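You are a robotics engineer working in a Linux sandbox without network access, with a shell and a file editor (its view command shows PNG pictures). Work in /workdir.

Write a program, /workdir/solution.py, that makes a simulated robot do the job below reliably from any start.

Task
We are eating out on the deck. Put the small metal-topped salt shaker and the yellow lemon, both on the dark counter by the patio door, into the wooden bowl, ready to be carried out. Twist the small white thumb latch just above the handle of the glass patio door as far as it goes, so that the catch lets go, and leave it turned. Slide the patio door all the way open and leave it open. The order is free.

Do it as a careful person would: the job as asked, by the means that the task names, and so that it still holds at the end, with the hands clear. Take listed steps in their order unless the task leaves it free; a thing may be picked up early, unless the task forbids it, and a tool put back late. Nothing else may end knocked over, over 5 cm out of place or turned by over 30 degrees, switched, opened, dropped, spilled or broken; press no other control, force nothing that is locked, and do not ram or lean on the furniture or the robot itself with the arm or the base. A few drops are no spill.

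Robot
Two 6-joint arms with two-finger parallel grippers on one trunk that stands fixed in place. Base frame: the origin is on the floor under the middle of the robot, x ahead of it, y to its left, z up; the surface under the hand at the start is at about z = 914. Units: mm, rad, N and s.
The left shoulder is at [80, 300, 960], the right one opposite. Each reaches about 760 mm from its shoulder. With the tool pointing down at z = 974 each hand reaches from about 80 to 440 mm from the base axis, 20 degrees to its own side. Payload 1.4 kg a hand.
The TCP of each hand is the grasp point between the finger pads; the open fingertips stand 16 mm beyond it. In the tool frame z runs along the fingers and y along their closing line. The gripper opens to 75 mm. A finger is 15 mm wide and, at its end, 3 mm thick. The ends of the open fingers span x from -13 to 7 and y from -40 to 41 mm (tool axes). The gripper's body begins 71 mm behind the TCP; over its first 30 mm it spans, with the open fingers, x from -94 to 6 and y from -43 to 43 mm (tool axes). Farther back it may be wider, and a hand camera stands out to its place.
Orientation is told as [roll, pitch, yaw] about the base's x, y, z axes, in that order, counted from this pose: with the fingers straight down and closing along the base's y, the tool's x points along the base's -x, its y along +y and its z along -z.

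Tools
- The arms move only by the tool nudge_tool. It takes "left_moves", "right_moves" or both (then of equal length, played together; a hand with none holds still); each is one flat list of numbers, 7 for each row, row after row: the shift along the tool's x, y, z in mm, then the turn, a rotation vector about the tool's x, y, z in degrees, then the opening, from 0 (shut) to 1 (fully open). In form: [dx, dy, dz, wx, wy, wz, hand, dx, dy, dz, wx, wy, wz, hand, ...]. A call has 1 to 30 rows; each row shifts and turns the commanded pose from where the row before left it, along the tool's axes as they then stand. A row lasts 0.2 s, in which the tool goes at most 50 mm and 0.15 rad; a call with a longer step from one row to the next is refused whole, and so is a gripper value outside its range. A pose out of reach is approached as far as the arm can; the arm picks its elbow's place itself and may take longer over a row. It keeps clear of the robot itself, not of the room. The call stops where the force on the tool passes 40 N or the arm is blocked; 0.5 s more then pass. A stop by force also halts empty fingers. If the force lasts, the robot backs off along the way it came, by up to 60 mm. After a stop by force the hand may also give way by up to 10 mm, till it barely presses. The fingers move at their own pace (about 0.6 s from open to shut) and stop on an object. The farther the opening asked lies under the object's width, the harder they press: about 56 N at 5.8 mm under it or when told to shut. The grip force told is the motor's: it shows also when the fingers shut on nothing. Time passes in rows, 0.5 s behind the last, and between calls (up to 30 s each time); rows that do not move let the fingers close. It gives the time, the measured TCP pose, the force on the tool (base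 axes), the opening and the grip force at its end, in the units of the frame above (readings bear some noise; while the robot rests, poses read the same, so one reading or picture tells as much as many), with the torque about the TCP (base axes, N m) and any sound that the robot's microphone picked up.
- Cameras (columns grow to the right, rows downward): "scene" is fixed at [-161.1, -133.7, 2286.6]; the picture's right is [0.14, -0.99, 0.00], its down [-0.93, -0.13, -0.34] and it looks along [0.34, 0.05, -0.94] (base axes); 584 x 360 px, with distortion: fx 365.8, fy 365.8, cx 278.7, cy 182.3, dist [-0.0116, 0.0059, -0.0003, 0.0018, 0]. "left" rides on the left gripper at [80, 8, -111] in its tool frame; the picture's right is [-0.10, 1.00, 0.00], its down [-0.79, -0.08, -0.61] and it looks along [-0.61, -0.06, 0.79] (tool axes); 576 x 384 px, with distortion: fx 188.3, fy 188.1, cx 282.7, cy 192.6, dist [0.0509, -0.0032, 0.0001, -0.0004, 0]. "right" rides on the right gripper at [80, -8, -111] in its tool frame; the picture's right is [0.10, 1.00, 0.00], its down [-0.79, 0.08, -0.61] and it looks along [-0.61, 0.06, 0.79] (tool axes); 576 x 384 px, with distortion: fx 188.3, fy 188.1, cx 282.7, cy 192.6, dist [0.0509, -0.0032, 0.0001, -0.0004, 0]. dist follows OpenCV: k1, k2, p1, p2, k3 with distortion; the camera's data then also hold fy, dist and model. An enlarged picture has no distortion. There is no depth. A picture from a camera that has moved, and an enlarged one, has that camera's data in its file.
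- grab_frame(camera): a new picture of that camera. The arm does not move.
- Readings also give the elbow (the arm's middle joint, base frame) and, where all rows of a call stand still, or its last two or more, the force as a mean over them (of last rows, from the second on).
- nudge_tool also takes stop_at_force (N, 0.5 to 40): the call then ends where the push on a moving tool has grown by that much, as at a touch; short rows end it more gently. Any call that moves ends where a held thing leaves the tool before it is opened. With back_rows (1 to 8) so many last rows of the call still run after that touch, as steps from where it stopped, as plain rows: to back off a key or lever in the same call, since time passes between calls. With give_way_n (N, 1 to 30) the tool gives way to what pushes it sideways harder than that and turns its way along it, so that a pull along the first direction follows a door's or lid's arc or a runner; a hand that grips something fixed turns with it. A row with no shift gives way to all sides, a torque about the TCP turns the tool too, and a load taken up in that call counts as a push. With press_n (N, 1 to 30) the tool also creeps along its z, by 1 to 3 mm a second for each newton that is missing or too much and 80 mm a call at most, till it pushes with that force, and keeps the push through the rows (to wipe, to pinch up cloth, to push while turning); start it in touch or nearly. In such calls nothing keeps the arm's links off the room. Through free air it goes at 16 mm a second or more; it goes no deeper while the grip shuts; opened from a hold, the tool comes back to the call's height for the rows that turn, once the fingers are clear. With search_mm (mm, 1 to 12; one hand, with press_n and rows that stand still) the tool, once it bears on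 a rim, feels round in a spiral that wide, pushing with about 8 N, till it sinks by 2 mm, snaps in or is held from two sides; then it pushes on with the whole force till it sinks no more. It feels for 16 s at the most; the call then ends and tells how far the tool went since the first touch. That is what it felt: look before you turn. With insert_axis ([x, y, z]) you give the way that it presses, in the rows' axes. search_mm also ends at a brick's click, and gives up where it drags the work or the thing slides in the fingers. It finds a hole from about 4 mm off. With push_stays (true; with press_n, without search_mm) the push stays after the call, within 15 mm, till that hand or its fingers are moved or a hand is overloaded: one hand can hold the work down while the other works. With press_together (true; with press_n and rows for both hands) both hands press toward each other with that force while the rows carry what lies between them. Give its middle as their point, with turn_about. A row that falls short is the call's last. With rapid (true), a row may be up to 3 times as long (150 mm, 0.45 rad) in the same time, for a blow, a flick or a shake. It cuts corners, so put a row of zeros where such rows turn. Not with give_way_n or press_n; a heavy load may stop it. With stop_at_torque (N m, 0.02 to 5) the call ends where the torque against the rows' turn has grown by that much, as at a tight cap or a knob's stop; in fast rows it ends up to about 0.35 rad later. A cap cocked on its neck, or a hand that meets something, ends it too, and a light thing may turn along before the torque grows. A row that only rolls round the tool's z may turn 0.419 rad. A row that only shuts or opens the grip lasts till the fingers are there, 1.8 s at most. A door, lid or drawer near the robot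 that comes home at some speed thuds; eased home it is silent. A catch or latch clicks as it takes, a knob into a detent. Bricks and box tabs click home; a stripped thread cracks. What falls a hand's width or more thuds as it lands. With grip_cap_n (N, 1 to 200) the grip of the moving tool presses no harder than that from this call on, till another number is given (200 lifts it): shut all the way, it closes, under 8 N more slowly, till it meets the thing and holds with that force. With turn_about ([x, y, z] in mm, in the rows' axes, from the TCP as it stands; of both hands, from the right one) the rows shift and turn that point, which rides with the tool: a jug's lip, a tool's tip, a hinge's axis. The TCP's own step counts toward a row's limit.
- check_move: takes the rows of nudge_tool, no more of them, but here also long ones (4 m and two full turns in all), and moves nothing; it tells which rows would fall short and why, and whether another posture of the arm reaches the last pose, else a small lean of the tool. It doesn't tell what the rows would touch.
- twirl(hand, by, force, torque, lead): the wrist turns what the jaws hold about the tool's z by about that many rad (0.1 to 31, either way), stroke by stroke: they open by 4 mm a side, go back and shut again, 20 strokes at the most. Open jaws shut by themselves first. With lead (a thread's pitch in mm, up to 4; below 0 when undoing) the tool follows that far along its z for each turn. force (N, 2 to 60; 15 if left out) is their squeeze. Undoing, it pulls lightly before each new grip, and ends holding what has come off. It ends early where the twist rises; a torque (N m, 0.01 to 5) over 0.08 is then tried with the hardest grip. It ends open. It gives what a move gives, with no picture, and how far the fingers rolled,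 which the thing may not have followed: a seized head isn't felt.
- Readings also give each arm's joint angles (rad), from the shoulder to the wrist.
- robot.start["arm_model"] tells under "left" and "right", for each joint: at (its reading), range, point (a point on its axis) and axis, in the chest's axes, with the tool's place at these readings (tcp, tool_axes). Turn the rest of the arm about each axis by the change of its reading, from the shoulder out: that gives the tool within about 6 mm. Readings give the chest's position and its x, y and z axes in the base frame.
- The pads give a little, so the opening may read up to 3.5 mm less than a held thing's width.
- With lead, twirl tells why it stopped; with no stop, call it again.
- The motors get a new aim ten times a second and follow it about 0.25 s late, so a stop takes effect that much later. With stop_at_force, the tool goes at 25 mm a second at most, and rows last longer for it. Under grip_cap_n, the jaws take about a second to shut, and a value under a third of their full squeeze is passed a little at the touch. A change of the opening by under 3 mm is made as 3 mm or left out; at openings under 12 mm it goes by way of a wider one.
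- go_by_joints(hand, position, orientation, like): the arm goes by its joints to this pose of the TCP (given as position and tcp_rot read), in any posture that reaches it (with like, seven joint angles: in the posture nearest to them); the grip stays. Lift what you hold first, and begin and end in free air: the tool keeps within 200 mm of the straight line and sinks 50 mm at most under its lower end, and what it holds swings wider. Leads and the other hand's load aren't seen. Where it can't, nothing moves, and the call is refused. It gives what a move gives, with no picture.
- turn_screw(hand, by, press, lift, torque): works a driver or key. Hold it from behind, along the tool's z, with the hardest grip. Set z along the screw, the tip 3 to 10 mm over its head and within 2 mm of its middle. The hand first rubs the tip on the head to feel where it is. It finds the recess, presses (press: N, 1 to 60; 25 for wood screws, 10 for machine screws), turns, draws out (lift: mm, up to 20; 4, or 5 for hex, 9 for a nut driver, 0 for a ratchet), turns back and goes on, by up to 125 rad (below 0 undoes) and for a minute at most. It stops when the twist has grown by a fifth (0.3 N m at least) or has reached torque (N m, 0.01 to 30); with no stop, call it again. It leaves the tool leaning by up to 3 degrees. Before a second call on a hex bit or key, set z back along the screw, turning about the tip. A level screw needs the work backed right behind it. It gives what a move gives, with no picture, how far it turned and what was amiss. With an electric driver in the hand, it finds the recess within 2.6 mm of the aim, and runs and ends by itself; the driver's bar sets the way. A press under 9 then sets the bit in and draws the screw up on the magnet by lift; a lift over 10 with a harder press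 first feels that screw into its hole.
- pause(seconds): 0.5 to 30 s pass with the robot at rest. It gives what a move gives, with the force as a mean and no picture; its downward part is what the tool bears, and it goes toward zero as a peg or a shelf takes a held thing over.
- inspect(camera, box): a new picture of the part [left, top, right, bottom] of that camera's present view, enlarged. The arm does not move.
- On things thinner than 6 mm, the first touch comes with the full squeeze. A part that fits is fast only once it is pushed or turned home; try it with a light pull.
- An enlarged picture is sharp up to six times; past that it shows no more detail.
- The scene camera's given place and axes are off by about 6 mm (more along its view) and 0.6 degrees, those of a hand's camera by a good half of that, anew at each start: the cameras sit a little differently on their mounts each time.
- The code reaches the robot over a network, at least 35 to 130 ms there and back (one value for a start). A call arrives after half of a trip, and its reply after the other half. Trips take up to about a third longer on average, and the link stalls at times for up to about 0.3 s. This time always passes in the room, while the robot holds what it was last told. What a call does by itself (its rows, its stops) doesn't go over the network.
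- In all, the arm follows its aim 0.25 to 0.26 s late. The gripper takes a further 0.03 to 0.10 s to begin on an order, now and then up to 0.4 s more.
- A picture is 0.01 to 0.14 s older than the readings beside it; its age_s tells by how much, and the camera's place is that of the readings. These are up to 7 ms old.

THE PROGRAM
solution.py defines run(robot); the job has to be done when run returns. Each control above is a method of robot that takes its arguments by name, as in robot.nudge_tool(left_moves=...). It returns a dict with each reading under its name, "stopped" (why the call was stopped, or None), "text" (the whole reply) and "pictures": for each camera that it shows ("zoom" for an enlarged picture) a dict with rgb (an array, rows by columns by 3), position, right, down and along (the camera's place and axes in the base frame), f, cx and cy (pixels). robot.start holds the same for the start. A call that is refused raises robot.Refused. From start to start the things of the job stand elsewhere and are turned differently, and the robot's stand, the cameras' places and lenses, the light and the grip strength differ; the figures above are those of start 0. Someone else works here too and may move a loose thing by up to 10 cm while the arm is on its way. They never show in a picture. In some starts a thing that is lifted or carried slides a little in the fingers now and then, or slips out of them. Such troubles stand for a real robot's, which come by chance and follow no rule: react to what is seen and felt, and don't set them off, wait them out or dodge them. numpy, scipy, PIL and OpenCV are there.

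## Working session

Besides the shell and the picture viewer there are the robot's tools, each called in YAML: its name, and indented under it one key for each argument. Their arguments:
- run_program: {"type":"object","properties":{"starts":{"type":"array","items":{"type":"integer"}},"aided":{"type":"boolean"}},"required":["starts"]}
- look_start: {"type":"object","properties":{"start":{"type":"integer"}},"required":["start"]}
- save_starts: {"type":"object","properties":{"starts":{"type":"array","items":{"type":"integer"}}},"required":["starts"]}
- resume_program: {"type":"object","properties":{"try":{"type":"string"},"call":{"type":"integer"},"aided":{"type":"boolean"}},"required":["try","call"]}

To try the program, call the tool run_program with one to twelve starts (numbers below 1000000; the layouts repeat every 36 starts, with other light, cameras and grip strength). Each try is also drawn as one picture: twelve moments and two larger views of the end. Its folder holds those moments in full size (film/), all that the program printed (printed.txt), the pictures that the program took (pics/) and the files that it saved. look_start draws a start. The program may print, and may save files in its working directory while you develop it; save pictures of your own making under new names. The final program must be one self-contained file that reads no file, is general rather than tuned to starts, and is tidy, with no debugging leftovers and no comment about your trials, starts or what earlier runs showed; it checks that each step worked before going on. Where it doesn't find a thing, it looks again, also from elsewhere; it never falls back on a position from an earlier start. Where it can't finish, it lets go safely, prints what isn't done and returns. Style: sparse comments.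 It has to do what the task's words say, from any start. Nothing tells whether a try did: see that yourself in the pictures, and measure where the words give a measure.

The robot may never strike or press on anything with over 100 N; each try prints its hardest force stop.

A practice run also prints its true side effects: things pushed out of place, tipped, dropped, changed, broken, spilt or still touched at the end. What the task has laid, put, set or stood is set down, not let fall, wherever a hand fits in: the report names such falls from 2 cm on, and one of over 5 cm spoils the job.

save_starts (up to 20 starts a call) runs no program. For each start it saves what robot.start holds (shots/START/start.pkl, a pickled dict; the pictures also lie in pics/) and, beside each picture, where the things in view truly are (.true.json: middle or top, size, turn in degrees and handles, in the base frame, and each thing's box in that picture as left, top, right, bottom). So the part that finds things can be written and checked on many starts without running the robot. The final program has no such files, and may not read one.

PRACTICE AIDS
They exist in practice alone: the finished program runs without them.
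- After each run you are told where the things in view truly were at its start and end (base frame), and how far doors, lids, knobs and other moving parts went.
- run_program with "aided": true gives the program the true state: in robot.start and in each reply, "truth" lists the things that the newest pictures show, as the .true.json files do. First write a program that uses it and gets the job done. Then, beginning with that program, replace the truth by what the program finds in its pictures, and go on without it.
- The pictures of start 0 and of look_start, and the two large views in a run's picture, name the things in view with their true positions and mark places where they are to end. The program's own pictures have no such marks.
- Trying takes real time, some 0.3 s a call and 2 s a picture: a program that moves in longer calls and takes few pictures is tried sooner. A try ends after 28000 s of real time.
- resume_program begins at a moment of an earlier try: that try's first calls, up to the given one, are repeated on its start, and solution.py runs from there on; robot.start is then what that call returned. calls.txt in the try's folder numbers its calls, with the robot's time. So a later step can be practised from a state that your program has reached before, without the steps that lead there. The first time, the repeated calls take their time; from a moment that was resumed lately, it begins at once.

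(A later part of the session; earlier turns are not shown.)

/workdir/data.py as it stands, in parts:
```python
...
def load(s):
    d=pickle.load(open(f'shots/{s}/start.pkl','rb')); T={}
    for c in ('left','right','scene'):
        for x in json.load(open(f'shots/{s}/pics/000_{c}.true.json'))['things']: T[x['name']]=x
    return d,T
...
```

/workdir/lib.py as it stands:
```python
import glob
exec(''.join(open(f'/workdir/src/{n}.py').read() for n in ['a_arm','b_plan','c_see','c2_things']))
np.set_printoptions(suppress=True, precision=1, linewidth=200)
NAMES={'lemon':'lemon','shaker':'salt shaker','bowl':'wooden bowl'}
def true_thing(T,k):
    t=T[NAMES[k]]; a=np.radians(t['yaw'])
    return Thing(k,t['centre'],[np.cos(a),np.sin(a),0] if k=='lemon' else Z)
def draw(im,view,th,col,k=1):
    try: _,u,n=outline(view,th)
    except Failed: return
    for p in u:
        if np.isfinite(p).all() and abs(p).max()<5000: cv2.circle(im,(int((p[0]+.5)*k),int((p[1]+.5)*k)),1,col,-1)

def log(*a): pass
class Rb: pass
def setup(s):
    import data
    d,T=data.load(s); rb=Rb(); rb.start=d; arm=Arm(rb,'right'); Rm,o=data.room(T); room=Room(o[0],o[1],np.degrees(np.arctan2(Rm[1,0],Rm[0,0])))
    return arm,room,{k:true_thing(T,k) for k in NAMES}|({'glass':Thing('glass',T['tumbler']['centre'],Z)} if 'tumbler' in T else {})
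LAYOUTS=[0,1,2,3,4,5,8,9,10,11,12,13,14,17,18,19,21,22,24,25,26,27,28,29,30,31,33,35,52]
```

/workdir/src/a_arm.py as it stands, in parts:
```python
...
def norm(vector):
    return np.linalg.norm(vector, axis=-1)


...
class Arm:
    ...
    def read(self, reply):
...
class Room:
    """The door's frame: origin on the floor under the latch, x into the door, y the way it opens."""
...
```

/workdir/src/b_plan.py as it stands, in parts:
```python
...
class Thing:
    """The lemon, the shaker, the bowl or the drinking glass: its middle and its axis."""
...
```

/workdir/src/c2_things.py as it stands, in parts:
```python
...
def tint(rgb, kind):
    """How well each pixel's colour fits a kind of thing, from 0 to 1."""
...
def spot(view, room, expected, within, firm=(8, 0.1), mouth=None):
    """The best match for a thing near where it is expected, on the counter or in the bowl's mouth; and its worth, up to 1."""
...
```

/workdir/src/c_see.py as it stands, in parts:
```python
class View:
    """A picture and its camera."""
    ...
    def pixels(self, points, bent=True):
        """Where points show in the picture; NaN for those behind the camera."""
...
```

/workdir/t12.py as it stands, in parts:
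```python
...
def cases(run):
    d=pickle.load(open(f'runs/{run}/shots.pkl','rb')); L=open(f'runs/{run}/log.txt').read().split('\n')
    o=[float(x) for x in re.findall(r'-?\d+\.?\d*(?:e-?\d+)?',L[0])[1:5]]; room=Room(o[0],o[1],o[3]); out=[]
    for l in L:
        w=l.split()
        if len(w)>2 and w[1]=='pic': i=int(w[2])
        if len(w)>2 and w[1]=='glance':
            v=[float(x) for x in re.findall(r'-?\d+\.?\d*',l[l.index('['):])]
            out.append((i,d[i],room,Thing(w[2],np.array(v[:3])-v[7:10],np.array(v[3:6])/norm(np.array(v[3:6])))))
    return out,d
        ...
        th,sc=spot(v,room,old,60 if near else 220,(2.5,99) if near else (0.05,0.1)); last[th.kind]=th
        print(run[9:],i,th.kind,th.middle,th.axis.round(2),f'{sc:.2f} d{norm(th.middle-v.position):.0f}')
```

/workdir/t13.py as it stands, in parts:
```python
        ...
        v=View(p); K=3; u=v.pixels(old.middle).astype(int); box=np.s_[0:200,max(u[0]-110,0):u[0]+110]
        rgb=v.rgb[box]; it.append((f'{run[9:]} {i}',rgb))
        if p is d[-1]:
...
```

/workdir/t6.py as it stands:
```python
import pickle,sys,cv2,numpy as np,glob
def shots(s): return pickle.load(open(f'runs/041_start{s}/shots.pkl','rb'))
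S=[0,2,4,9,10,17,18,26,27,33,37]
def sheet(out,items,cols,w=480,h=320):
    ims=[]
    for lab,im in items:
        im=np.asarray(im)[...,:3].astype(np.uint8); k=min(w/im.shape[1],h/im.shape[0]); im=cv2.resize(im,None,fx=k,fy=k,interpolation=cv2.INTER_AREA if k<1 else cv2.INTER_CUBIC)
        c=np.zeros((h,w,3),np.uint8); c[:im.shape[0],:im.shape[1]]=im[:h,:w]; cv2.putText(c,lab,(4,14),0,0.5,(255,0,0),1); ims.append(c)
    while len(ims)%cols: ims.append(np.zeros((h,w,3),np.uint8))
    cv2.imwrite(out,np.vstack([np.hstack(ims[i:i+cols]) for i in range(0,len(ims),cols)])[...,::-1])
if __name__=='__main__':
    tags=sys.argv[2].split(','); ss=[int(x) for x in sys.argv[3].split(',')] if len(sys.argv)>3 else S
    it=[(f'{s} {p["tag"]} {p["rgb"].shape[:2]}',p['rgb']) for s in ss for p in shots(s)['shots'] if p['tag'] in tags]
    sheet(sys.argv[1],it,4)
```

run_program:
  starts: [21,17,18,9,19,24,3,13]

```text
start 21: the program crashed; ended at 213 s after 145 calls; force stops 0; side effects: patio door was not taken as far as it goes; picture: runs/043_start21/film.png
truly, at the start (base frame, mm): salt shaker middle [360.0, -679.0, 958.0], turned 16.0 degrees; wooden bowl middle [212.0, -696.0, 970.0], turned 170.0 degrees; lemon middle [417.0, -794.0, 942.0], turned -35.0 degrees; patio door latch middle [671.0, -152.0, 1132.0], turned to -0.0 degrees (shut 0.0, open 50.0); patio door middle [698.0, 247.0, 993.0], slid to 0.0 (shut 0.0, open 740.0); top counter drawer middle [253.0, -877.0, 802.0], slid to 0.0 (shut 0.0, open 400.0)
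truly, at the end (base frame, mm): salt shaker middle [360.0, -679.0, 958.0], turned 16.0 degrees; wooden bowl middle [212.0, -696.0, 970.0], turned 170.0 degrees; lemon middle [417.0, -794.0, 942.0], turned -35.0 degrees; patio door latch middle [671.0, -152.0, 1132.0], turned to -0.0 degrees (shut 0.0, open 50.0); patio door middle [698.0, 247.0, 993.0], slid to 0.0 (shut 0.0, open 740.0); fan wall switch middle [633.0, -846.0, 1092.0], turned to 6.0 degrees (shut -6.0, open 6.0); tumbler middle [350.0, -949.0, 960.0], turned -90.0 degrees; counter light switch middle [633.0, -893.0, 1092.0], turned to 6.0 degrees (shut -6.0, open 6.0); cookbook middle [455.0, -816.0, 1468.0], turned -91.0 degrees; top counter drawer middle [253.0, -877.0, 802.0], slid to 0.0 (shut 0.0, open 400.0); cookbook middle [455.0, -814.0, 1493.0], turned -89.0 degrees
truly, parts that move: patio door latch turns from 0 (shut) to 50 (open) degrees: -0 at the start, -0 to -0 on the way, -0 at the end; patio door slides from 0 (shut) to 740 (open) mm: 0 at the start, 0 to 0 on the way, 0 at the end; top counter drawer slides from 0 (shut) to 400 (open) mm: 0 at the start, 0 to 0 on the way, 0 at the end; fan wall switch turns from -6 (shut) to 6 (open) degrees: 6 at the start, 6 to 6 on the way, 6 at the end; counter light switch turns from -6 (shut) to 6 (open) degrees: 6 at the start, 6 to 6 on the way, 6 at the end
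Trying again: the shaker is not where it was.
Trying again: the shaker is not where it was.
Trying again: the shaker is not where it was.
Trying again: the shaker is not where it was.
Trying again: the shaker is not where it was.
Trying again: the shaker is not where it was.
Trying again: the shaker is not where it was.
Trying again: the shaker is not where it was.
Trying again: the shaker is not where it was.
Trying again: the shaker is not where it was.
Trying again: the shaker is not where it was.
Trying again: the shaker is not where it was.
t 212.8 stops 0
Traceback (most recent call last):
  File "solution.py", line 969, in run
    try: job(robot)
         ~~~^^^^^^^
  File "solution.py", line 978, in job
    Counter(robot, right, room).fill_bowl()
    ~~~~~~~~~~~~~~~~~~~~~~~~~~~~~~~~~~~~~^^
  File "solution.py", line 792, in fill_bowl
    raise Failed('the bowl could not be filled')
<run_path>.Failed: the bowl could not be filled

start 17: the program ran to its end; ended at 84 s after 65 calls; force stops 0; side effects: patio door was not taken as far as it goes; picture: runs/043_start17/film.png
truly, at the start (base frame, mm): salt shaker middle [601.0, -99.0, 958.0], turned 49.0 degrees; wooden bowl middle [515.0, -315.0, 970.0], turned -28.0 degrees; lemon middle [723.0, -201.0, 942.0], turned -114.0 degrees; patio door latch middle [546.0, 402.0, 1132.0], turned to -0.0 degrees (shut 0.0, open 50.0); patio door middle [283.0, 704.0, 993.0], slid to 0.0 (shut 0.0, open 740.0)
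truly, at the end (base frame, mm): salt shaker middle [520.0, -338.0, 966.0], turned -25.0 degrees; wooden bowl middle [517.0, -316.0, 970.0], turned -32.0 degrees; lemon middle [508.0, -291.0, 951.0], turned -171.0 degrees; patio door latch middle [546.0, 402.0, 1132.0], turned to -0.0 degrees (shut 0.0, open 50.0); patio door middle [283.0, 704.0, 993.0], slid to 0.0 (shut 0.0, open 740.0); tumbler middle [795.0, -407.0, 960.0], turned -45.0 degrees; top counter drawer middle [763.0, -406.0, 802.0], slid to 0.0 (shut 0.0, open 400.0)
truly, parts that move: patio door latch turns from 0 (shut) to 50 (open) degrees: -0 at the start, -0 to -0 on the way, -0 at the end; patio door slides from 0 (shut) to 740 (open) mm: 0 at the start, 0 to 0 on the way, 0 at the end; top counter drawer slides from 0 (shut) to 400 (open) mm: 0 at the start, 0 to 0 on the way, 0 at the end; fan wall switch turns from -6 (shut) to 6 (open) degrees: 6 at the start, 6 to 6 on the way, 6 at the end; counter light switch turns from -6 (shut) to 6 (open) degrees: 6 at the start, 6 to 6 on the way, 6 at the end; middle counter drawer slides from 0 (shut) to 400 (open) mm: 0 at the start, 0 to 0 on the way, 0 at the end
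t 83.4 stops 0

start 18: the program ran to its end; ended at 103 s after 84 calls; force stops 0; side effects: patio door was not taken as far as it goes; picture: runs/043_start18/film.png
truly, at the start (base frame, mm): salt shaker middle [414.0, -639.0, 958.0], turned 75.0 degrees; wooden bowl middle [218.0, -684.0, 970.0], turned 40.0 degrees; lemon middle [466.0, -733.0, 942.0], turned -138.0 degrees; patio door latch middle [671.0, -102.0, 1132.0], turned to -0.0 degrees (shut 0.0, open 50.0); patio door middle [698.0, 297.0, 993.0], slid to 0.0 (shut 0.0, open 740.0); top counter drawer middle [253.0, -827.0, 802.0], slid to 0.0 (shut 0.0, open 400.0); tumbler middle [350.0, -904.0, 960.0], turned -90.0 degrees
truly, at the end (base frame, mm): salt shaker middle [240.0, -689.0, 966.0], turned 89.0 degrees; wooden bowl middle [218.0, -684.0, 970.0], turned 40.0 degrees; lemon middle [197.0, -671.0, 951.0], turned -117.0 degrees; patio door latch middle [671.0, -102.0, 1132.0], turned to -0.0 degrees (shut 0.0, open 50.0); patio door middle [698.0, 297.0, 993.0], slid to 0.0 (shut 0.0, open 740.0); tumbler middle [350.0, -904.0, 960.0], turned -90.0 degrees; top counter drawer middle [253.0, -827.0, 802.0], slid to 0.0 (shut 0.0, open 400.0)
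truly, parts that move: patio door latch turns from 0 (shut) to 50 (open) degrees: -0 at the start, -0 to -0 on the way, -0 at the end; patio door slides from 0 (shut) to 740 (open) mm: 0 at the start, 0 to 0 on the way, 0 at the end; top counter drawer slides from 0 (shut) to 400 (open) mm: 0 at the start, 0 to 0 on the way, 0 at the end; fan wall switch turns from -6 (shut) to 6 (open) degrees: 6 at the start, 6 to 6 on the way, 6 at the end; counter light switch turns from -6 (shut) to 6 (open) degrees: 6 at the start, 6 to 6 on the way, 6 at the end; middle counter drawer slides from 0 (shut) to 400 (open) mm: 0 at the start, 0 to 0 on the way, 0 at the end
t 102.7 stops 0

start 9: the program crashed; ended at 235 s after 146 calls; force stops 0; side effects: patio door was not taken as far as it goes; picture: runs/043_start9/film.png
truly, at the start (base frame, mm): salt shaker middle [405.0, -635.0, 958.0], turned 87.0 degrees; wooden bowl middle [185.0, -666.0, 970.0], turned -115.0 degrees; lemon middle [438.0, -712.0, 942.0], turned 14.0 degrees; patio door latch middle [671.0, -152.0, 1132.0], turned to -0.0 degrees (shut 0.0, open 50.0); patio door middle [698.0, 247.0, 993.0], slid to 0.0 (shut 0.0, open 740.0)
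truly, at the end (base frame, mm): salt shaker middle [309.0, -560.0, 958.0], turned 84.0 degrees; wooden bowl middle [185.0, -666.0, 970.0], turned -115.0 degrees; lemon middle [438.0, -712.0, 942.0], turned 14.0 degrees; patio door latch middle [671.0, -152.0, 1132.0], turned to -0.0 degrees (shut 0.0, open 50.0); patio door middle [698.0, 247.0, 993.0], slid to 0.0 (shut 0.0, open 740.0); tumbler middle [322.0, -900.0, 960.0], turned -90.0 degrees; fan wall switch middle [633.0, -846.0, 1092.0], turned to 6.0 degrees (shut -6.0, open 6.0); counter light switch middle [633.0, -893.0, 1092.0], turned to 6.0 degrees (shut -6.0, open 6.0); top counter drawer middle [253.0, -877.0, 802.0], slid to 0.0 (shut 0.0, open 400.0); cookbook middle [455.0, -816.0, 1468.0], turned -91.0 degrees; cookbook middle [455.0, -814.0, 1493.0], turned -89.0 degrees; cookbook middle [455.0, -812.0, 1522.0], turned -91.0 degrees
truly, parts that move: patio door latch turns from 0 (shut) to 50 (open) degrees: -0 at the start, -0 to -0 on the way, -0 at the end; patio door slides from 0 (shut) to 740 (open) mm: 0 at the start, 0 to 0 on the way, 0 at the end; top counter drawer slides from 0 (shut) to 400 (open) mm: 0 at the start, 0 to 0 on the way, 0 at the end; fan wall switch turns from -6 (shut) to 6 (open) degrees: 6 at the start, 6 to 6 on the way, 6 at the end; counter light switch turns from -6 (shut) to 6 (open) degrees: 6 at the start, 6 to 6 on the way, 6 at the end
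Trying again: the lemon is not where it was.
Trying again: the lemon is not where it was.
Trying again: the lemon is not where it was.
Trying again: the lemon is not where it was.
Trying again: the lemon is not where it was.
Trying again: the lemon is not where it was.
Trying again: the lemon is not where it was.
Trying again: the lemon is not where it was.
Trying again: the lemon is not where it was.
Trying again: the lemon is not where it was.
Trying again: the lemon is not where it was.
Trying again: the lemon is not where it was.
t 234.6 stops 0
Traceback (most recent call last):
  File "solution.py", line 969, in run
    try: job(robot)
         ~~~^^^^^^^
  File "solution.py", line 978, in job
    Counter(robot, right, room).fill_bowl()
    ~~~~~~~~~~~~~~~~~~~~~~~~~~~~~~~~~~~~~^^
  File "solution.py", line 792, in fill_bowl
    raise Failed('the bowl could not be filled')
<run_path>.Failed: the bowl could not be filled

start 19: the program ran to its end; ended at 109 s after 86 calls; force stops 0; side effects: patio door was not taken as far as it goes; picture: runs/043_start19/film.png
truly, at the start (base frame, mm): salt shaker middle [454.0, -647.0, 958.0], turned 84.0 degrees; wooden bowl middle [239.0, -687.0, 970.0], turned -106.0 degrees; lemon middle [486.0, -745.0, 942.0], turned 83.0 degrees; patio door latch middle [721.0, -152.0, 1132.0], turned to -0.0 degrees (shut 0.0, open 50.0); patio door middle [748.0, 247.0, 993.0], slid to 0.0 (shut 0.0, open 740.0); top counter drawer middle [303.0, -877.0, 802.0], slid to 0.0 (shut 0.0, open 400.0)
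truly, at the end (base frame, mm): salt shaker middle [262.0, -690.0, 966.0], turned 85.0 degrees; wooden bowl middle [239.0, -689.0, 970.0], turned -104.0 degrees; lemon middle [219.0, -671.0, 952.0], turned 78.0 degrees; patio door latch middle [721.0, -152.0, 1132.0], turned to -0.0 degrees (shut 0.0, open 50.0); patio door middle [748.0, 247.0, 993.0], slid to 0.0 (shut 0.0, open 740.0); tumbler middle [432.0, -900.0, 960.0], turned -90.0 degrees; top counter drawer middle [303.0, -877.0, 802.0], slid to 0.0 (shut 0.0, open 400.0)
truly, parts that move: patio door latch turns from 0 (shut) to 50 (open) degrees: -0 at the start, -0 to -0 on the way, -0 at the end; patio door slides from 0 (shut) to 740 (open) mm: 0 at the start, 0 to 0 on the way, 0 at the end; top counter drawer slides from 0 (shut) to 400 (open) mm: 0 at the start, 0 to 0 on the way, 0 at the end; fan wall switch turns from -6 (shut) to 6 (open) degrees: 6 at the start, 6 to 6 on the way, 6 at the end; counter light switch turns from -6 (shut) to 6 (open) degrees: 6 at the start, 6 to 6 on the way, 6 at the end; middle counter drawer slides from 0 (shut) to 400 (open) mm: 0 at the start, 0 to 0 on the way, 0 at the end
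t 109.1 stops 0

start 24: the program ran to its end; ended at 78 s after 59 calls; force stops 0; side effects: patio door was not taken as far as it goes; picture: runs/043_start24/film.png
truly, at the start (base frame, mm): salt shaker middle [443.0, -581.0, 958.0], turned 180.0 degrees; wooden bowl middle [239.0, -667.0, 970.0], turned -78.0 degrees; lemon middle [454.0, -730.0, 942.0], turned -18.0 degrees; patio door latch middle [671.0, -102.0, 1132.0], turned to -0.0 degrees (shut 0.0, open 50.0); patio door middle [698.0, 297.0, 993.0], slid to 0.0 (shut 0.0, open 740.0); top counter drawer middle [253.0, -827.0, 802.0], slid to 0.0 (shut 0.0, open 400.0); tumbler middle [308.0, -850.0, 960.0], turned -90.0 degrees
truly, at the end (base frame, mm): salt shaker middle [222.0, -687.0, 968.0], turned 78.0 degrees; wooden bowl middle [239.0, -667.0, 970.0], turned -78.0 degrees; lemon middle [255.0, -652.0, 950.0], turned -35.0 degrees; patio door latch middle [671.0, -102.0, 1132.0], turned to -0.0 degrees (shut 0.0, open 50.0); patio door middle [698.0, 297.0, 993.0], slid to 0.0 (shut 0.0, open 740.0); tumbler middle [308.0, -850.0, 960.0], turned -90.0 degrees; top counter drawer middle [253.0, -827.0, 802.0], slid to 0.0 (shut 0.0, open 400.0)
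truly, parts that move: patio door latch turns from 0 (shut) to 50 (open) degrees: -0 at the start, -0 to -0 on the way, -0 at the end; patio door slides from 0 (shut) to 740 (open) mm: 0 at the start, 0 to 0 on the way, 0 at the end; top counter drawer slides from 0 (shut) to 400 (open) mm: 0 at the start, 0 to 0 on the way, 0 at the end; fan wall switch turns from -6 (shut) to 6 (open) degrees: 6 at the start, 6 to 6 on the way, 6 at the end; counter light switch turns from -6 (shut) to 6 (open) degrees: 6 at the start, 6 to 6 on the way, 6 at the end; middle counter drawer slides from 0 (shut) to 400 (open) mm: 0 at the start, 0 to 0 on the way, 0 at the end
t 78.0 stops 0

start 3: the program ran to its end; ended at 76 s after 59 calls; force stops 0; side effects: patio door was not taken as far as it goes; picture: runs/043_start3/film.png
truly, at the start (base frame, mm): salt shaker middle [462.0, -584.0, 958.0], turned 118.0 degrees; wooden bowl middle [205.0, -695.0, 970.0], turned -174.0 degrees; lemon middle [485.0, -776.0, 942.0], turned 66.0 degrees; patio door latch middle [721.0, -152.0, 1132.0], turned to -0.0 degrees (shut 0.0, open 50.0); patio door middle [748.0, 247.0, 993.0], slid to 0.0 (shut 0.0, open 740.0); tumbler middle [345.0, -900.0, 960.0], turned -90.0 degrees; top counter drawer middle [303.0, -877.0, 802.0], slid to 0.0 (shut 0.0, open 400.0)
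truly, at the end (base frame, mm): salt shaker middle [229.0, -705.0, 972.0], turned 96.0 degrees; wooden bowl middle [205.0, -695.0, 970.0], turned -175.0 degrees; lemon middle [194.0, -676.0, 951.0], turned 61.0 degrees; patio door latch middle [721.0, -152.0, 1132.0], turned to -0.0 degrees (shut 0.0, open 50.0); patio door middle [748.0, 247.0, 993.0], slid to 0.0 (shut 0.0, open 740.0); tumbler middle [345.0, -900.0, 960.0], turned -90.0 degrees; top counter drawer middle [303.0, -877.0, 802.0], slid to 0.0 (shut 0.0, open 400.0)
truly, parts that move: patio door latch turns from 0 (shut) to 50 (open) degrees: -0 at the start, -0 to -0 on the way, -0 at the end; patio door slides from 0 (shut) to 740 (open) mm: 0 at the start, 0 to 0 on the way, 0 at the end; top counter drawer slides from 0 (shut) to 400 (open) mm: 0 at the start, 0 to 0 on the way, 0 at the end; fan wall switch turns from -6 (shut) to 6 (open) degrees: 6 at the start, 6 to 6 on the way, 6 at the end; counter light switch turns from -6 (shut) to 6 (open) degrees: 6 at the start, 6 to 6 on the way, 6 at the end; middle counter drawer slides from 0 (shut) to 400 (open) mm: 0 at the start, 0 to 0 on the way, 0 at the end
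t 76.4 stops 0

start 13: the program ran to its end; ended at 71 s after 60 calls; force stops 0; side effects: patio door was not taken as far as it goes; picture: runs/043_start13/film.png
truly, at the start (base frame, mm): salt shaker middle [461.0, -554.0, 958.0], turned 35.0 degrees; wooden bowl middle [206.0, -658.0, 970.0], turned -96.0 degrees; lemon middle [423.0, -718.0, 942.0], turned 162.0 degrees; patio door latch middle [721.0, -152.0, 1132.0], turned to -0.0 degrees (shut 0.0, open 50.0); patio door middle [748.0, 247.0, 993.0], slid to 0.0 (shut 0.0, open 740.0)
truly, at the end (base frame, mm): salt shaker middle [193.0, -677.0, 966.0], turned -49.0 degrees; wooden bowl middle [205.0, -658.0, 970.0], turned -95.0 degrees; lemon middle [213.0, -634.0, 951.0], turned 152.0 degrees; patio door latch middle [721.0, -152.0, 1132.0], turned to -0.0 degrees (shut 0.0, open 50.0); patio door middle [748.0, 247.0, 993.0], slid to 0.0 (shut 0.0, open 740.0); tumbler middle [361.0, -900.0, 960.0], turned -90.0 degrees; top counter drawer middle [303.0, -877.0, 802.0], slid to 0.0 (shut 0.0, open 400.0)
truly, parts that move: patio door latch turns from 0 (shut) to 50 (open) degrees: -0 at the start, -0 to -0 on the way, -0 at the end; patio door slides from 0 (shut) to 740 (open) mm: 0 at the start, 0 to 0 on the way, 0 at the end; top counter drawer slides from 0 (shut) to 400 (open) mm: 0 at the start, 0 to 0 on the way, 0 at the end; fan wall switch turns from -6 (shut) to 6 (open) degrees: 6 at the start, 6 to 6 on the way, 6 at the end; counter light switch turns from -6 (shut) to 6 (open) degrees: 6 at the start, 6 to 6 on the way, 6 at the end; middle counter drawer slides from 0 (shut) to 400 (open) mm: 0 at the start, 0 to 0 on the way, 0 at the end
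t 71.3 stops 0
```

```bash
cd /workdir && grep -v "settle\|pic" runs/043_start21/log.txt | head -18 | cut -c1-200; echo; grep -v "settle\|pic" runs/043_start9/log.txt | sed -n 1,42p | cut -c1-160; grep -h "bowl again" runs/043*/log.txt; grep -n "pic" runs/043_start9/log.txt | sed -n 7,12p
```

```text
    0 room [ 679.8 -134.8    0. ] -0.716 0.71268934
    7 overlook 10 [('bowl', array([ 213., -686.,  970.]), array([0., 0., 1.]), np.float64(0.96)), ('lemon', array([ 421., -785.,  943.]), array([-0.8,  0.6,  0. ]), np.float64(0.98)), ('shaker', array
   11 glance bowl [ 222.1 -684.1  968.5] [0. 0. 1.] 0.99 [ 8.8  1.5 -1.1]
   11    also lemon [ 439.  -784.   941.5] 1.02 [ 9.7 -0.   0. ]
   11    also shaker [ 372.2 -665.1  957.1] 0.66 [2.3 2.  0. ]
   11 in bowl lemon 0
   11 in bowl shaker 0
   12 glance lemon [ 421.5 -775.   946.1] [-0.8  0.6  0. ] 0.99 [-17.5   9.    4.6]
   12    also bowl [ 216.9 -680.1  973.1] 0.53 [-5.2  4.  -0. ]
   12    also shaker [ 361.4 -664.2  961.6] 0.54 [-8.5  3.  -0. ]
   14 glance shaker [ 366.  -664.   955.9] [0. 0. 1.] 0.71 [-3.9  3.1 -5.7]
   14    also bowl [ 217.  -682.2  967.3] 0.86 [-5.1  1.9 -0.1]
   14    also lemon [ 424.2 -774.2  940.5] 0.99 [2.7 0.8 0.1]
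   14 plan shaker [ 367.6 -661.4  964.4] 0.5
   17 sight shaker [ 369.9 -661.6  955.7] [0. 0. 1.] 0.41 [ 4.   2.4 -0.3]
   17 TROUBLE the shaker is not where it was
   24 overlook 10 [('bowl', array([ 213., -686.,  970.]), array([0., 0., 1.]), np.float64(0.96)), ('lemon', array([ 420., -785.,  943.]), array([-0.8,  0.6,  0. ]), np.float64(0.98)), ('shaker', array
   28 glance bowl [ 222.1 -683.5  968.6] [0. 0. 1.] 0.99 [ 8.8  2.1 -1. ]

    0 room [ 668.3 -145.     0. ] -0.14 0.76943266
    5 overlook 10 [('bowl', array([ 186., -663.,  970.]), array([0., 0., 1.]), np.float64(1.0)), ('lemon', array([ 439., -707.,  943.]), array([1. , 0.1, 0. ]),
    8 glance bowl [ 169.  -692.6  999.3] [0. 0. 1.] 0.98 [-16.8 -29.5  29.7]
    8    also lemon [ 428.5 -750.2  972.3] 0.98 [  5.9 -13.8   0.1]
    8    also shaker [ 381.8 -665.2  987.7] 0.63 [-4.5 -4.8 -0. ]
    8 in bowl lemon 0
    8 in bowl shaker 141
   10 glance lemon [ 434.1 -736.3  976.5] [1.  0.1 0. ] 0.92 [ 5.6 13.9  4.2]
   10    also bowl [ 180.  -669.4 1003.5] 0.42 [11.1 23.2 -0. ]
   10    also shaker [ 395.1 -660.8  992. ] 0.46 [ 8.7 -0.4 -0. ]
   12 glance shaker [ 408.7 -666.5  973.9] [0. 0. 1.] 0.82 [ 22.3  -6.1 -18.1]
   12    also bowl [ 183.8 -696.5  985.5] 0.66 [14.8 -4.   0.1]
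   12    also lemon [ 446.7 -759.2  958.4] 0.76 [ 12.6 -22.9   0. ]
   12 plan shaker [ 406.3 -664.   982.8] 0.0
   13 sight shaker [ 402.7 -658.5  973.4] [0. 0. 1.] 0.73 [-6.   8.  -0.5]
   13 plan shaker [ 402.4 -658.   980. ] 0.0
   17 sight shaker [ 401.4 -657.5  971. ] [0. 0. 1.] 0.74 [-3.3  3.  -0.1]
   23 gripped 36.7 [ 2.6 -1.3  8.8] [-0.4 -0.2  2. ]
   28 bowl again 0.65 [10.  -0.4  0.1]
   32 down [-1.3  0.6 -0.6] [ 1.  -1.6  4.3] 36.7
   37 glance lemon [ 432.6 -736.   975.6] [1.  0.1 0. ] 0.97 [-1.5  0.2 17.2]
   37    also bowl [ 180.3 -668.7 1002.6] 0.36 [11.3 23.9  0. ]
   37    also shaker [ 305.9 -583.5  991.1] 0.00 [0. 0. 0.]
   37 plan lemon [ 430.5 -737.1  972.4] 4.8
   40 sight lemon [ 402.3 -749.7  975.4] [1.  0.1 0. ] 0.29 [-30.3 -13.7  -0.2]
   40 TROUBLE the lemon is not where it was
   48 overlook 10 [('bowl', array([ 186., -663.,  970.]), array([0., 0., 1.]), np.float64(1.0)), ('lemon', array([ 439., -707.,  943.]), array([1. , 0.1, 0. ]),
   51 glance bowl [ 169.1 -692.8  999. ] [0. 0. 1.] 0.97 [-16.5 -29.4  29.3]
   51    also lemon [ 427.7 -748.4  972. ] 0.99 [  4.9 -12.2   0.1]
   51    also shaker [ 284.5 -589.5  987.4] 0.42 [-6.7 -3.1 -0. ]
   51 in bowl lemon 0
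   51 in bowl shaker 100
   53 glance lemon [ 433.3 -734.9  976.5] [1.  0.1 0. ] 0.96 [ 5.6 13.6  4.5]
   53    also bowl [ 179.8 -669.3 1003.5] 0.42 [10.8 23.5 -0. ]
   53    also shaker [ 275.8 -704.2  992. ] 0.01 [ -15.4 -117.8    0. ]
   53 plan lemon [ 431.2 -735.9  973.3] 4.9
   57 sight lemon [ 402.7 -750.5  976.2] [1.  0.1 0. ] 0.29 [-30.6 -15.6  -0.3]
   57 TROUBLE the lemon is not where it was
   65 overlook 10 [('bowl', array([ 186., -663.,  970.]), array([0., 0., 1.]), np.float64(1.0)), ('lemon', array([ 439., -707.,  943.]), array([1. , 0.1, 0. ]),
   68 glance bowl [ 169.3 -692.7  998.8] [0. 0. 1.] 0.96 [-16.2 -29.3  29.2]
   68    also lemon [ 428.6 -748.7  971.9] 1.00 [  5.5 -12.5   0.1]
   68    also shaker [ 285.  -589.4  987.3] 0.42 [-6.5 -3.1 -0. ]
   28 bowl again 0.55 [-0.6  2.6 -0.4]
   59 bowl again 0.58 [-0.6  6.2 -0.2]
   35 bowl again 0.40 [-3.   5.7 -0.4]
   70 bowl again 0.69 [-3.8 11.2 -0.1]
   29 bowl again 0.54 [ 6.9 -6.8  0.1]
   60 bowl again 0.58 [ 1.8 -2.1 -0.4]
   90 bowl again 0.67 [-1.6  0.8 -0.2]
   31 bowl again 0.49 [-1.4 11.1  0. ]
   65 bowl again 0.85 [-2.1 -3.8 -0.5]
   96 bowl again 0.81 [ 1.6  1.5 -0.5]
   31 bowl again 0.84 [ 2.2 -0.  -0.1]
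   63 bowl again 0.75 [ 0.7 -1.5 -0.3]
   33 bowl again 0.77 [-1.4 -1.6  0.2]
   64 bowl again 0.90 [ 3.8 -0.9  0.4]
   28 bowl again 0.65 [10.  -0.4  0.1]
33:   28 pic 6 right
38:   37 pic 7 right
43:   40 pic 8 right
46:   48 pic 9 zoom
48:   51 pic 10 right
54:   53 pic 11 right
```

```bash
cd /workdir && cat > shm.py <<'E'
import sys,pickle
from t6 import sheet
it=[]
for a in sys.argv[1:]:
    r,idx=a.split(':'); d=pickle.load(open(f'runs/{r[:3]}_start{r[4:]}/shots.pkl','rb'))
    it+=[(r+' '+d[i]['tag'],d[i]['rgb']) for i in eval(f'[{idx}]')]
sheet('v/a.png',it,3,480,320)
E
python3 shm.py 043_21:4 043_9:7,8,6 043_3:-1 043_24:-1
```

```text
(no output)
```

View /workdir/v/a.png

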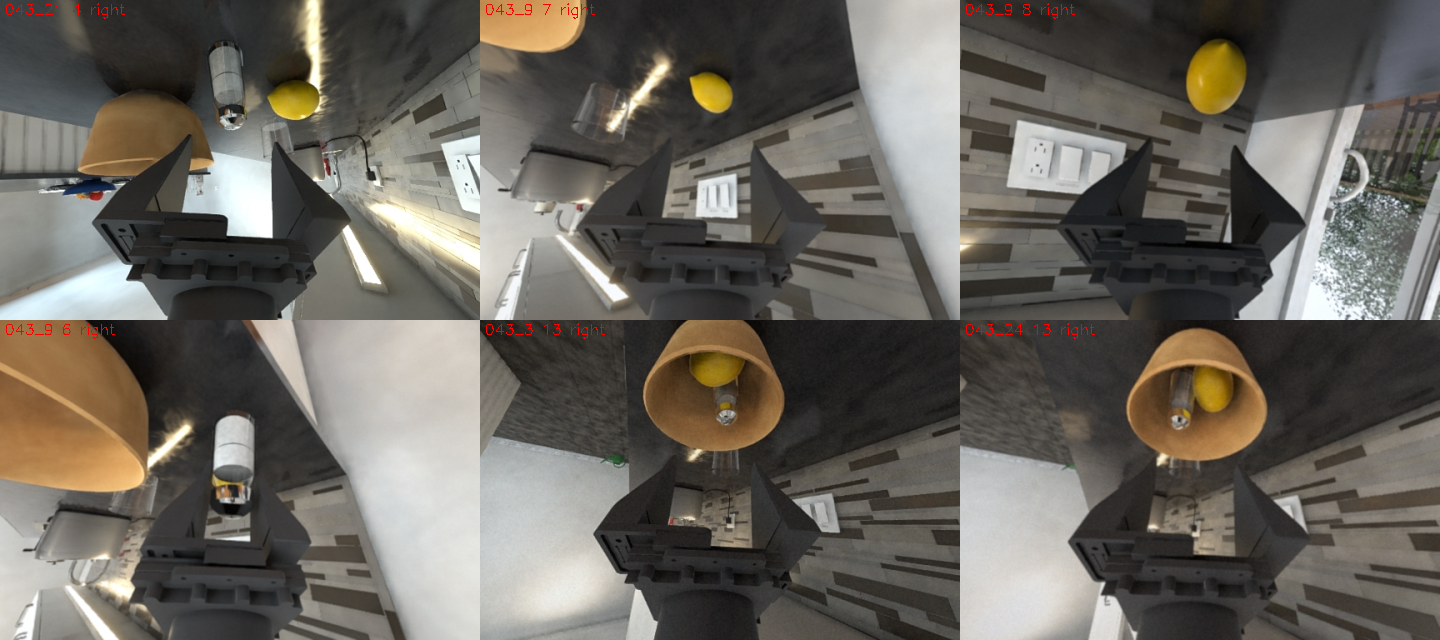

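```bash
cd /workdir && cat > t18.py <<'E'
from lib import *
import pickle,re,sys,glob
from t6 import sheet
def nums(l): return [float(x) for x in re.findall(r'-?\d+\.?\d*(?:e-?\d+)?',l)]
def replay(run):
    d=pickle.load(open(f'runs/{run}/shots.pkl','rb')); L=open(f'runs/{run}/log.txt').read().split('\n')
    o=nums(L[0])[1:5]; room=Room(o[0],o[1],o[3]); bowl=None
    for l in L:
        w=l.split()
        if len(w)<3: continue
        if w[1]=='TROUBLE' and int(w[0])>45: return
        if w[1]=='pic': i=int(w[2])
        if w[1] in('glance','sight'):
            v=nums(l[l.index('['):]); old=Thing(w[2],np.array(v[:3])-v[7:10],np.array(v[3:6])/norm(np.array(v[3:6])))
            if w[2]=='bowl': bowl=Thing('bowl',v[:3],Z)
            yield w[1],i,d[i],room,old
        if w[1]=='bowl': yield 'again',i,d[i],room,bowl
if __name__=='__main__':
  it=[]
  for run in sorted(glob.glob('runs/043*')):
    run=run[5:]
    for what,i,p,room,old in replay(run):
        v=View(p)
        if what=='sight':
            th,sc=spot(v,room,old,70,(0.3,99)); print(run[9:],i,th.kind,th.middle,th.middle-old.middle,f'{sc:.2f}')
        if what=='again':
            th,sc=spot(v,room,old,120,(0.3,99)); print(run[9:],i,'   bowl',th.middle-old.middle,f'{sc:.2f}')
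            im=np.array(p['rgb']); draw(im,v,th,(255,0,0)); draw(im,v,old,(0,255,0)); it.append((f'{run[9:]} {i}',im[:260]))
  sheet('v/a.png',it,3,480,217)
E
python3 t18.py
```

```text
13 3 lemon [ 425.2 -729.6  945.9] [-5.3  3.  -4.2] 0.98
13 4 lemon [ 422.7 -731.4  947.2] [-2.2 -2.6 -0.3] 0.97
13 6    bowl [-0.4  1.5 -6. ] 0.80
13 9 shaker [ 465.9 -560.6  963.7] [-2.8  0.5 -2.9] 0.83
13 10 shaker [ 464.5 -559.1  964.9] [-0.7  1.  -0.2] 0.81
13 12    bowl [-7.5  0.1 -5.9] 0.88
17 3 lemon [ 731.5 -198.3  954.6] [-12.    9.3   1.8] 0.99
17 4 lemon [ 730.2 -193.6  954.4] [-2.   3.6  0.8] 0.97
17 6    bowl [-2.1  4.3 -7.4] 0.78
17 9 shaker [606.8 -97.4 969.9] [-6.   2.  -2.2] 0.71
17 10 shaker [602.9 -95.9 970.1] [-4.2  1.3 -0.1] 0.62
17 12    bowl [-1.6  1.4 -4.4] 0.84
18 4 shaker [ 418.4 -644.5  962.7] [-1.4  1.4 -0.4] 0.82
18 5 shaker [ 418.3 -644.9  962.4] [-0.3 -0.2 -0.1] 0.72
18 6    bowl [ 5.3  0.9 -1.9] 0.66
18 8 lemon [ 464.1 -736.4  954.2] [0.1 6.8 1. ] 0.93
18 9 lemon [ 460.9 -740.   951.6] [-2.9 -0.  -1. ] 0.89
18 11    bowl [ 1.4 -2.9 -4.7] 0.74
18 14 shaker [ 376.2 -556.3  961.7] [-1.3  1.6  0.4] 0.83
18 15 shaker [ 375.7 -555.8  961.6] [-1.2  0.9  0.7] 0.84
18 17    bowl [ 5.1  1.3 -4.5] 0.87
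19 4 shaker [ 462.6 -644.3  960.5] [ 0.9 -2.5 -1.4] 0.77
19 5 shaker [ 465.8 -648.6  954.6] [ 4.5 -5.1 -7.3] 0.65
19 6    bowl [-4.8 34.2  3. ] 0.50
19 8 lemon [ 491.9 -760.2  940. ] [-10.4 -13.3   1.4] 0.83
19 9 lemon [ 488.6 -762.8  944.8] [-3.2 -7.   3.3] 0.79
19 11    bowl [-1.8 -4.2 -3.2] 0.84
19 14 shaker [ 431.7 -595.5  959.2] [-0.4 -2.5 -0.9] 0.79
19 15 shaker [ 431.9 -596.5  958.2] [ 0.8 -1.4 -1.9] 0.76
19 17    bowl [ 3.1  1.2 -2.9] 0.88
21 4 shaker [ 368.4 -664.2  952.9] [ 2.5 -0.2 -3.1] 0.46
21 9 shaker [ 368.3 -664.4  952.6] [ 2.2 -1.  -3.6] 0.46
21 14 shaker [ 368.2 -664.9  952.6] [ 2.8 -1.4 -3.6] 0.45
24 3 lemon [ 454.4 -727.9  948.3] [ 5.1 -4.2 -6.5] 0.97
24 4 lemon [ 453.  -729.1  947. ] [ 2.9 -5.7 -6.8] 0.96
24 6    bowl [ 2.2 -0.2 -0.8] 0.85
24 9 shaker [ 442.7 -580.6  959.1] [ 0.6  0.2 -1.1] 0.70
24 10 shaker [ 443.1 -580.7  957.5] [ 1.  -0.4 -2.6] 0.64
24 12    bowl [-1.6 -1.9 -2.2] 0.88
3 3 lemon [ 483.3 -788.1  935.3] [ -5.6 -16.    2.8] 0.89
3 4 lemon [ 484.3 -789.9  935.4] [-0.4 -7.  -0.9] 0.77
3 6    bowl [-1.5 -1.4  1.2] 0.78
3 9 shaker [ 465.6 -582.2  948.2] [ 2.8 -0.6 -2.1] 0.80
3 10 shaker [ 465.3 -581.8  946.4] [ 1.3 -0.6 -4.2] 0.76
3 12    bowl [ 4.  -1.2  1.5] 0.90
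9 4 shaker [ 404.6 -660.2  970.4] [-4.1  6.3 -3.5] 0.76
9 5 shaker [ 401.7 -657.8  970.6] [-3.   2.7 -0.5] 0.74
9 6    bowl [ 7.  11.  -4.3] 0.87
9 8 lemon [ 424.6 -740.6  959.5] [ -8.   -4.6 -16.1] 0.98
9 12 lemon [ 424.1 -741.3  959.7] [ -9.2  -6.4 -16.8] 0.99
```

View /workdir/v/a.png

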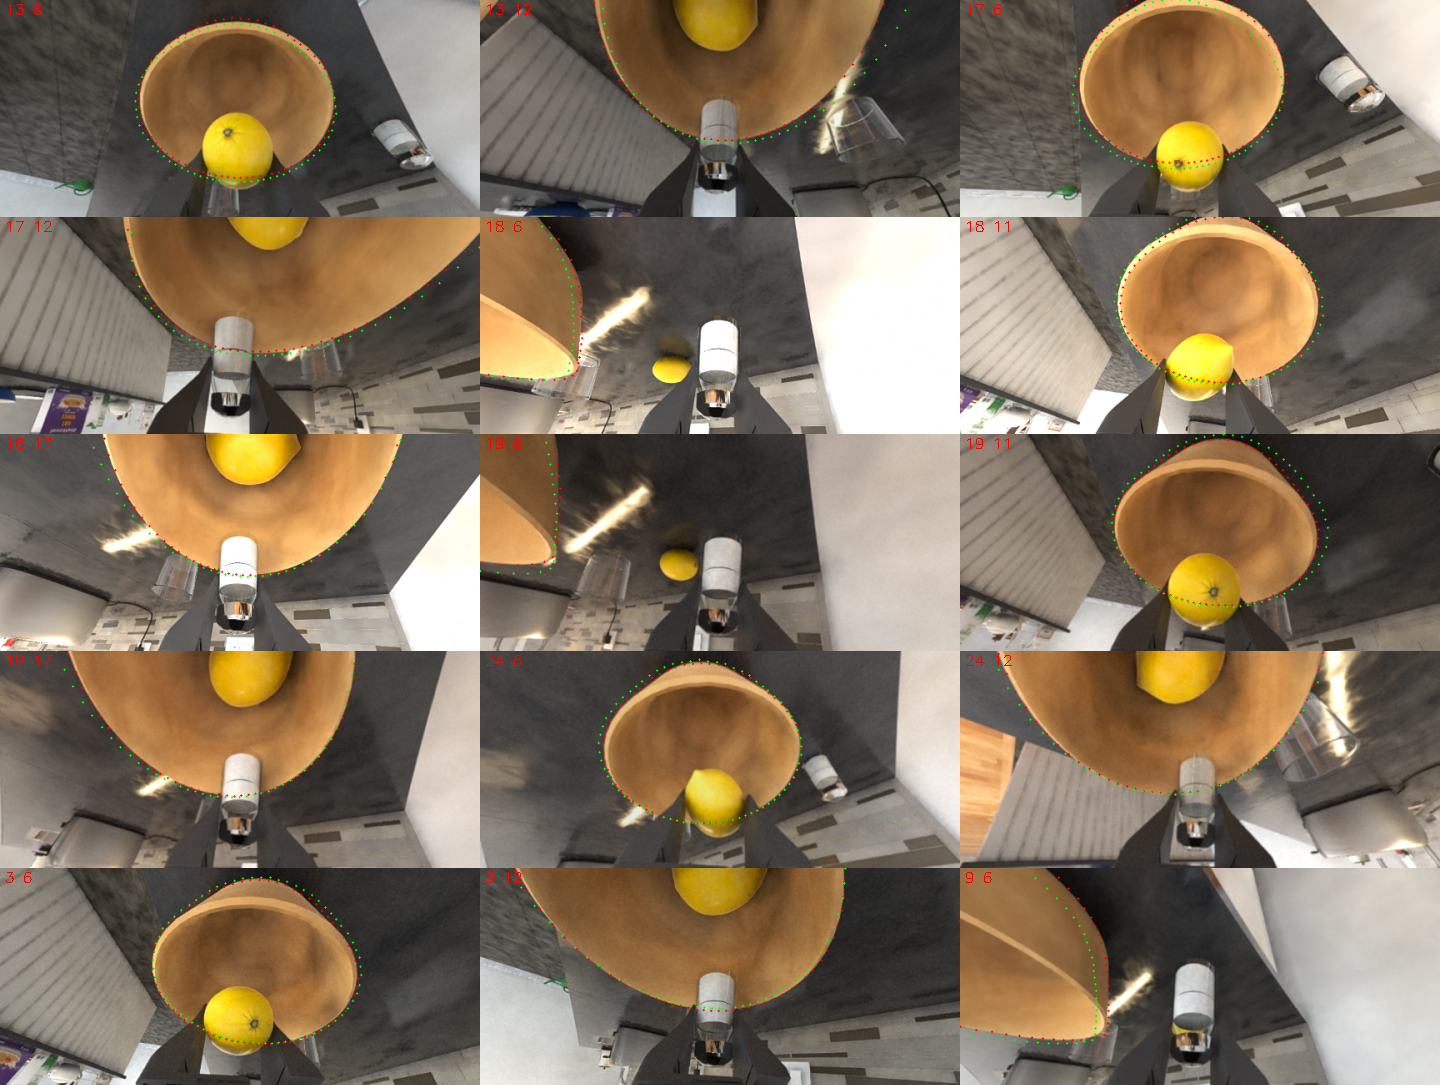

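```bash
cd /workdir && cat > t19.py <<'E'
from t18 import *
def t2(rgb):
    r,g,b=np.moveaxis(cv2.GaussianBlur(rgb,(0,0),0.6),-1,0)
    return np.clip((g - b - 0.5*np.maximum(r-g,0) - 0.3*b - 6)/(0.45*g+8),0,1)
it=[]
for run,idx in [('043_start3',[3,4,6]),('043_start19',[8,9]),('043_start18',[9])]:
    for what,i,p,room,old in replay(run):
        if i not in idx: continue
        v=View(p); im=np.array(p['rgb']); u=v.pixels(old.middle).astype(int); b=np.s_[max(u[1]-70,0):u[1]+70,max(u[0]-70,0):u[0]+70]
        g=lambda m: np.repeat(m[...,None]*255,3,-1)[b]
        it+=[(f'{run[9:]} {i}',im[b]),('',g(tint(v.rgb,'lemon'))),('',g(t2(v.rgb)))]
        if i==4: print(im[u[1]-50:u[1]+50:4,u[0]-10].tolist())
sheet('v/a.png',it,6,230,230)
E
python3 t19.py
```

```text
[[23, 18, 9], [9, 5, 0], [7, 7, 0], [27, 22, 5], [35, 29, 1], [57, 45, 7], [65, 52, 1], [74, 61, 2], [78, 63, 0], [86, 70, 3], [95, 79, 4], [92, 75, 0], [101, 83, 13], [109, 91, 32], [105, 88, 27], [103, 85, 13], [101, 80, 3], [108, 88, 3], [121, 100, 33], [139, 115, 53], [167, 150, 104], [98, 93, 87], [31, 30, 27], [111, 107, 99], [123, 119, 113]]
```

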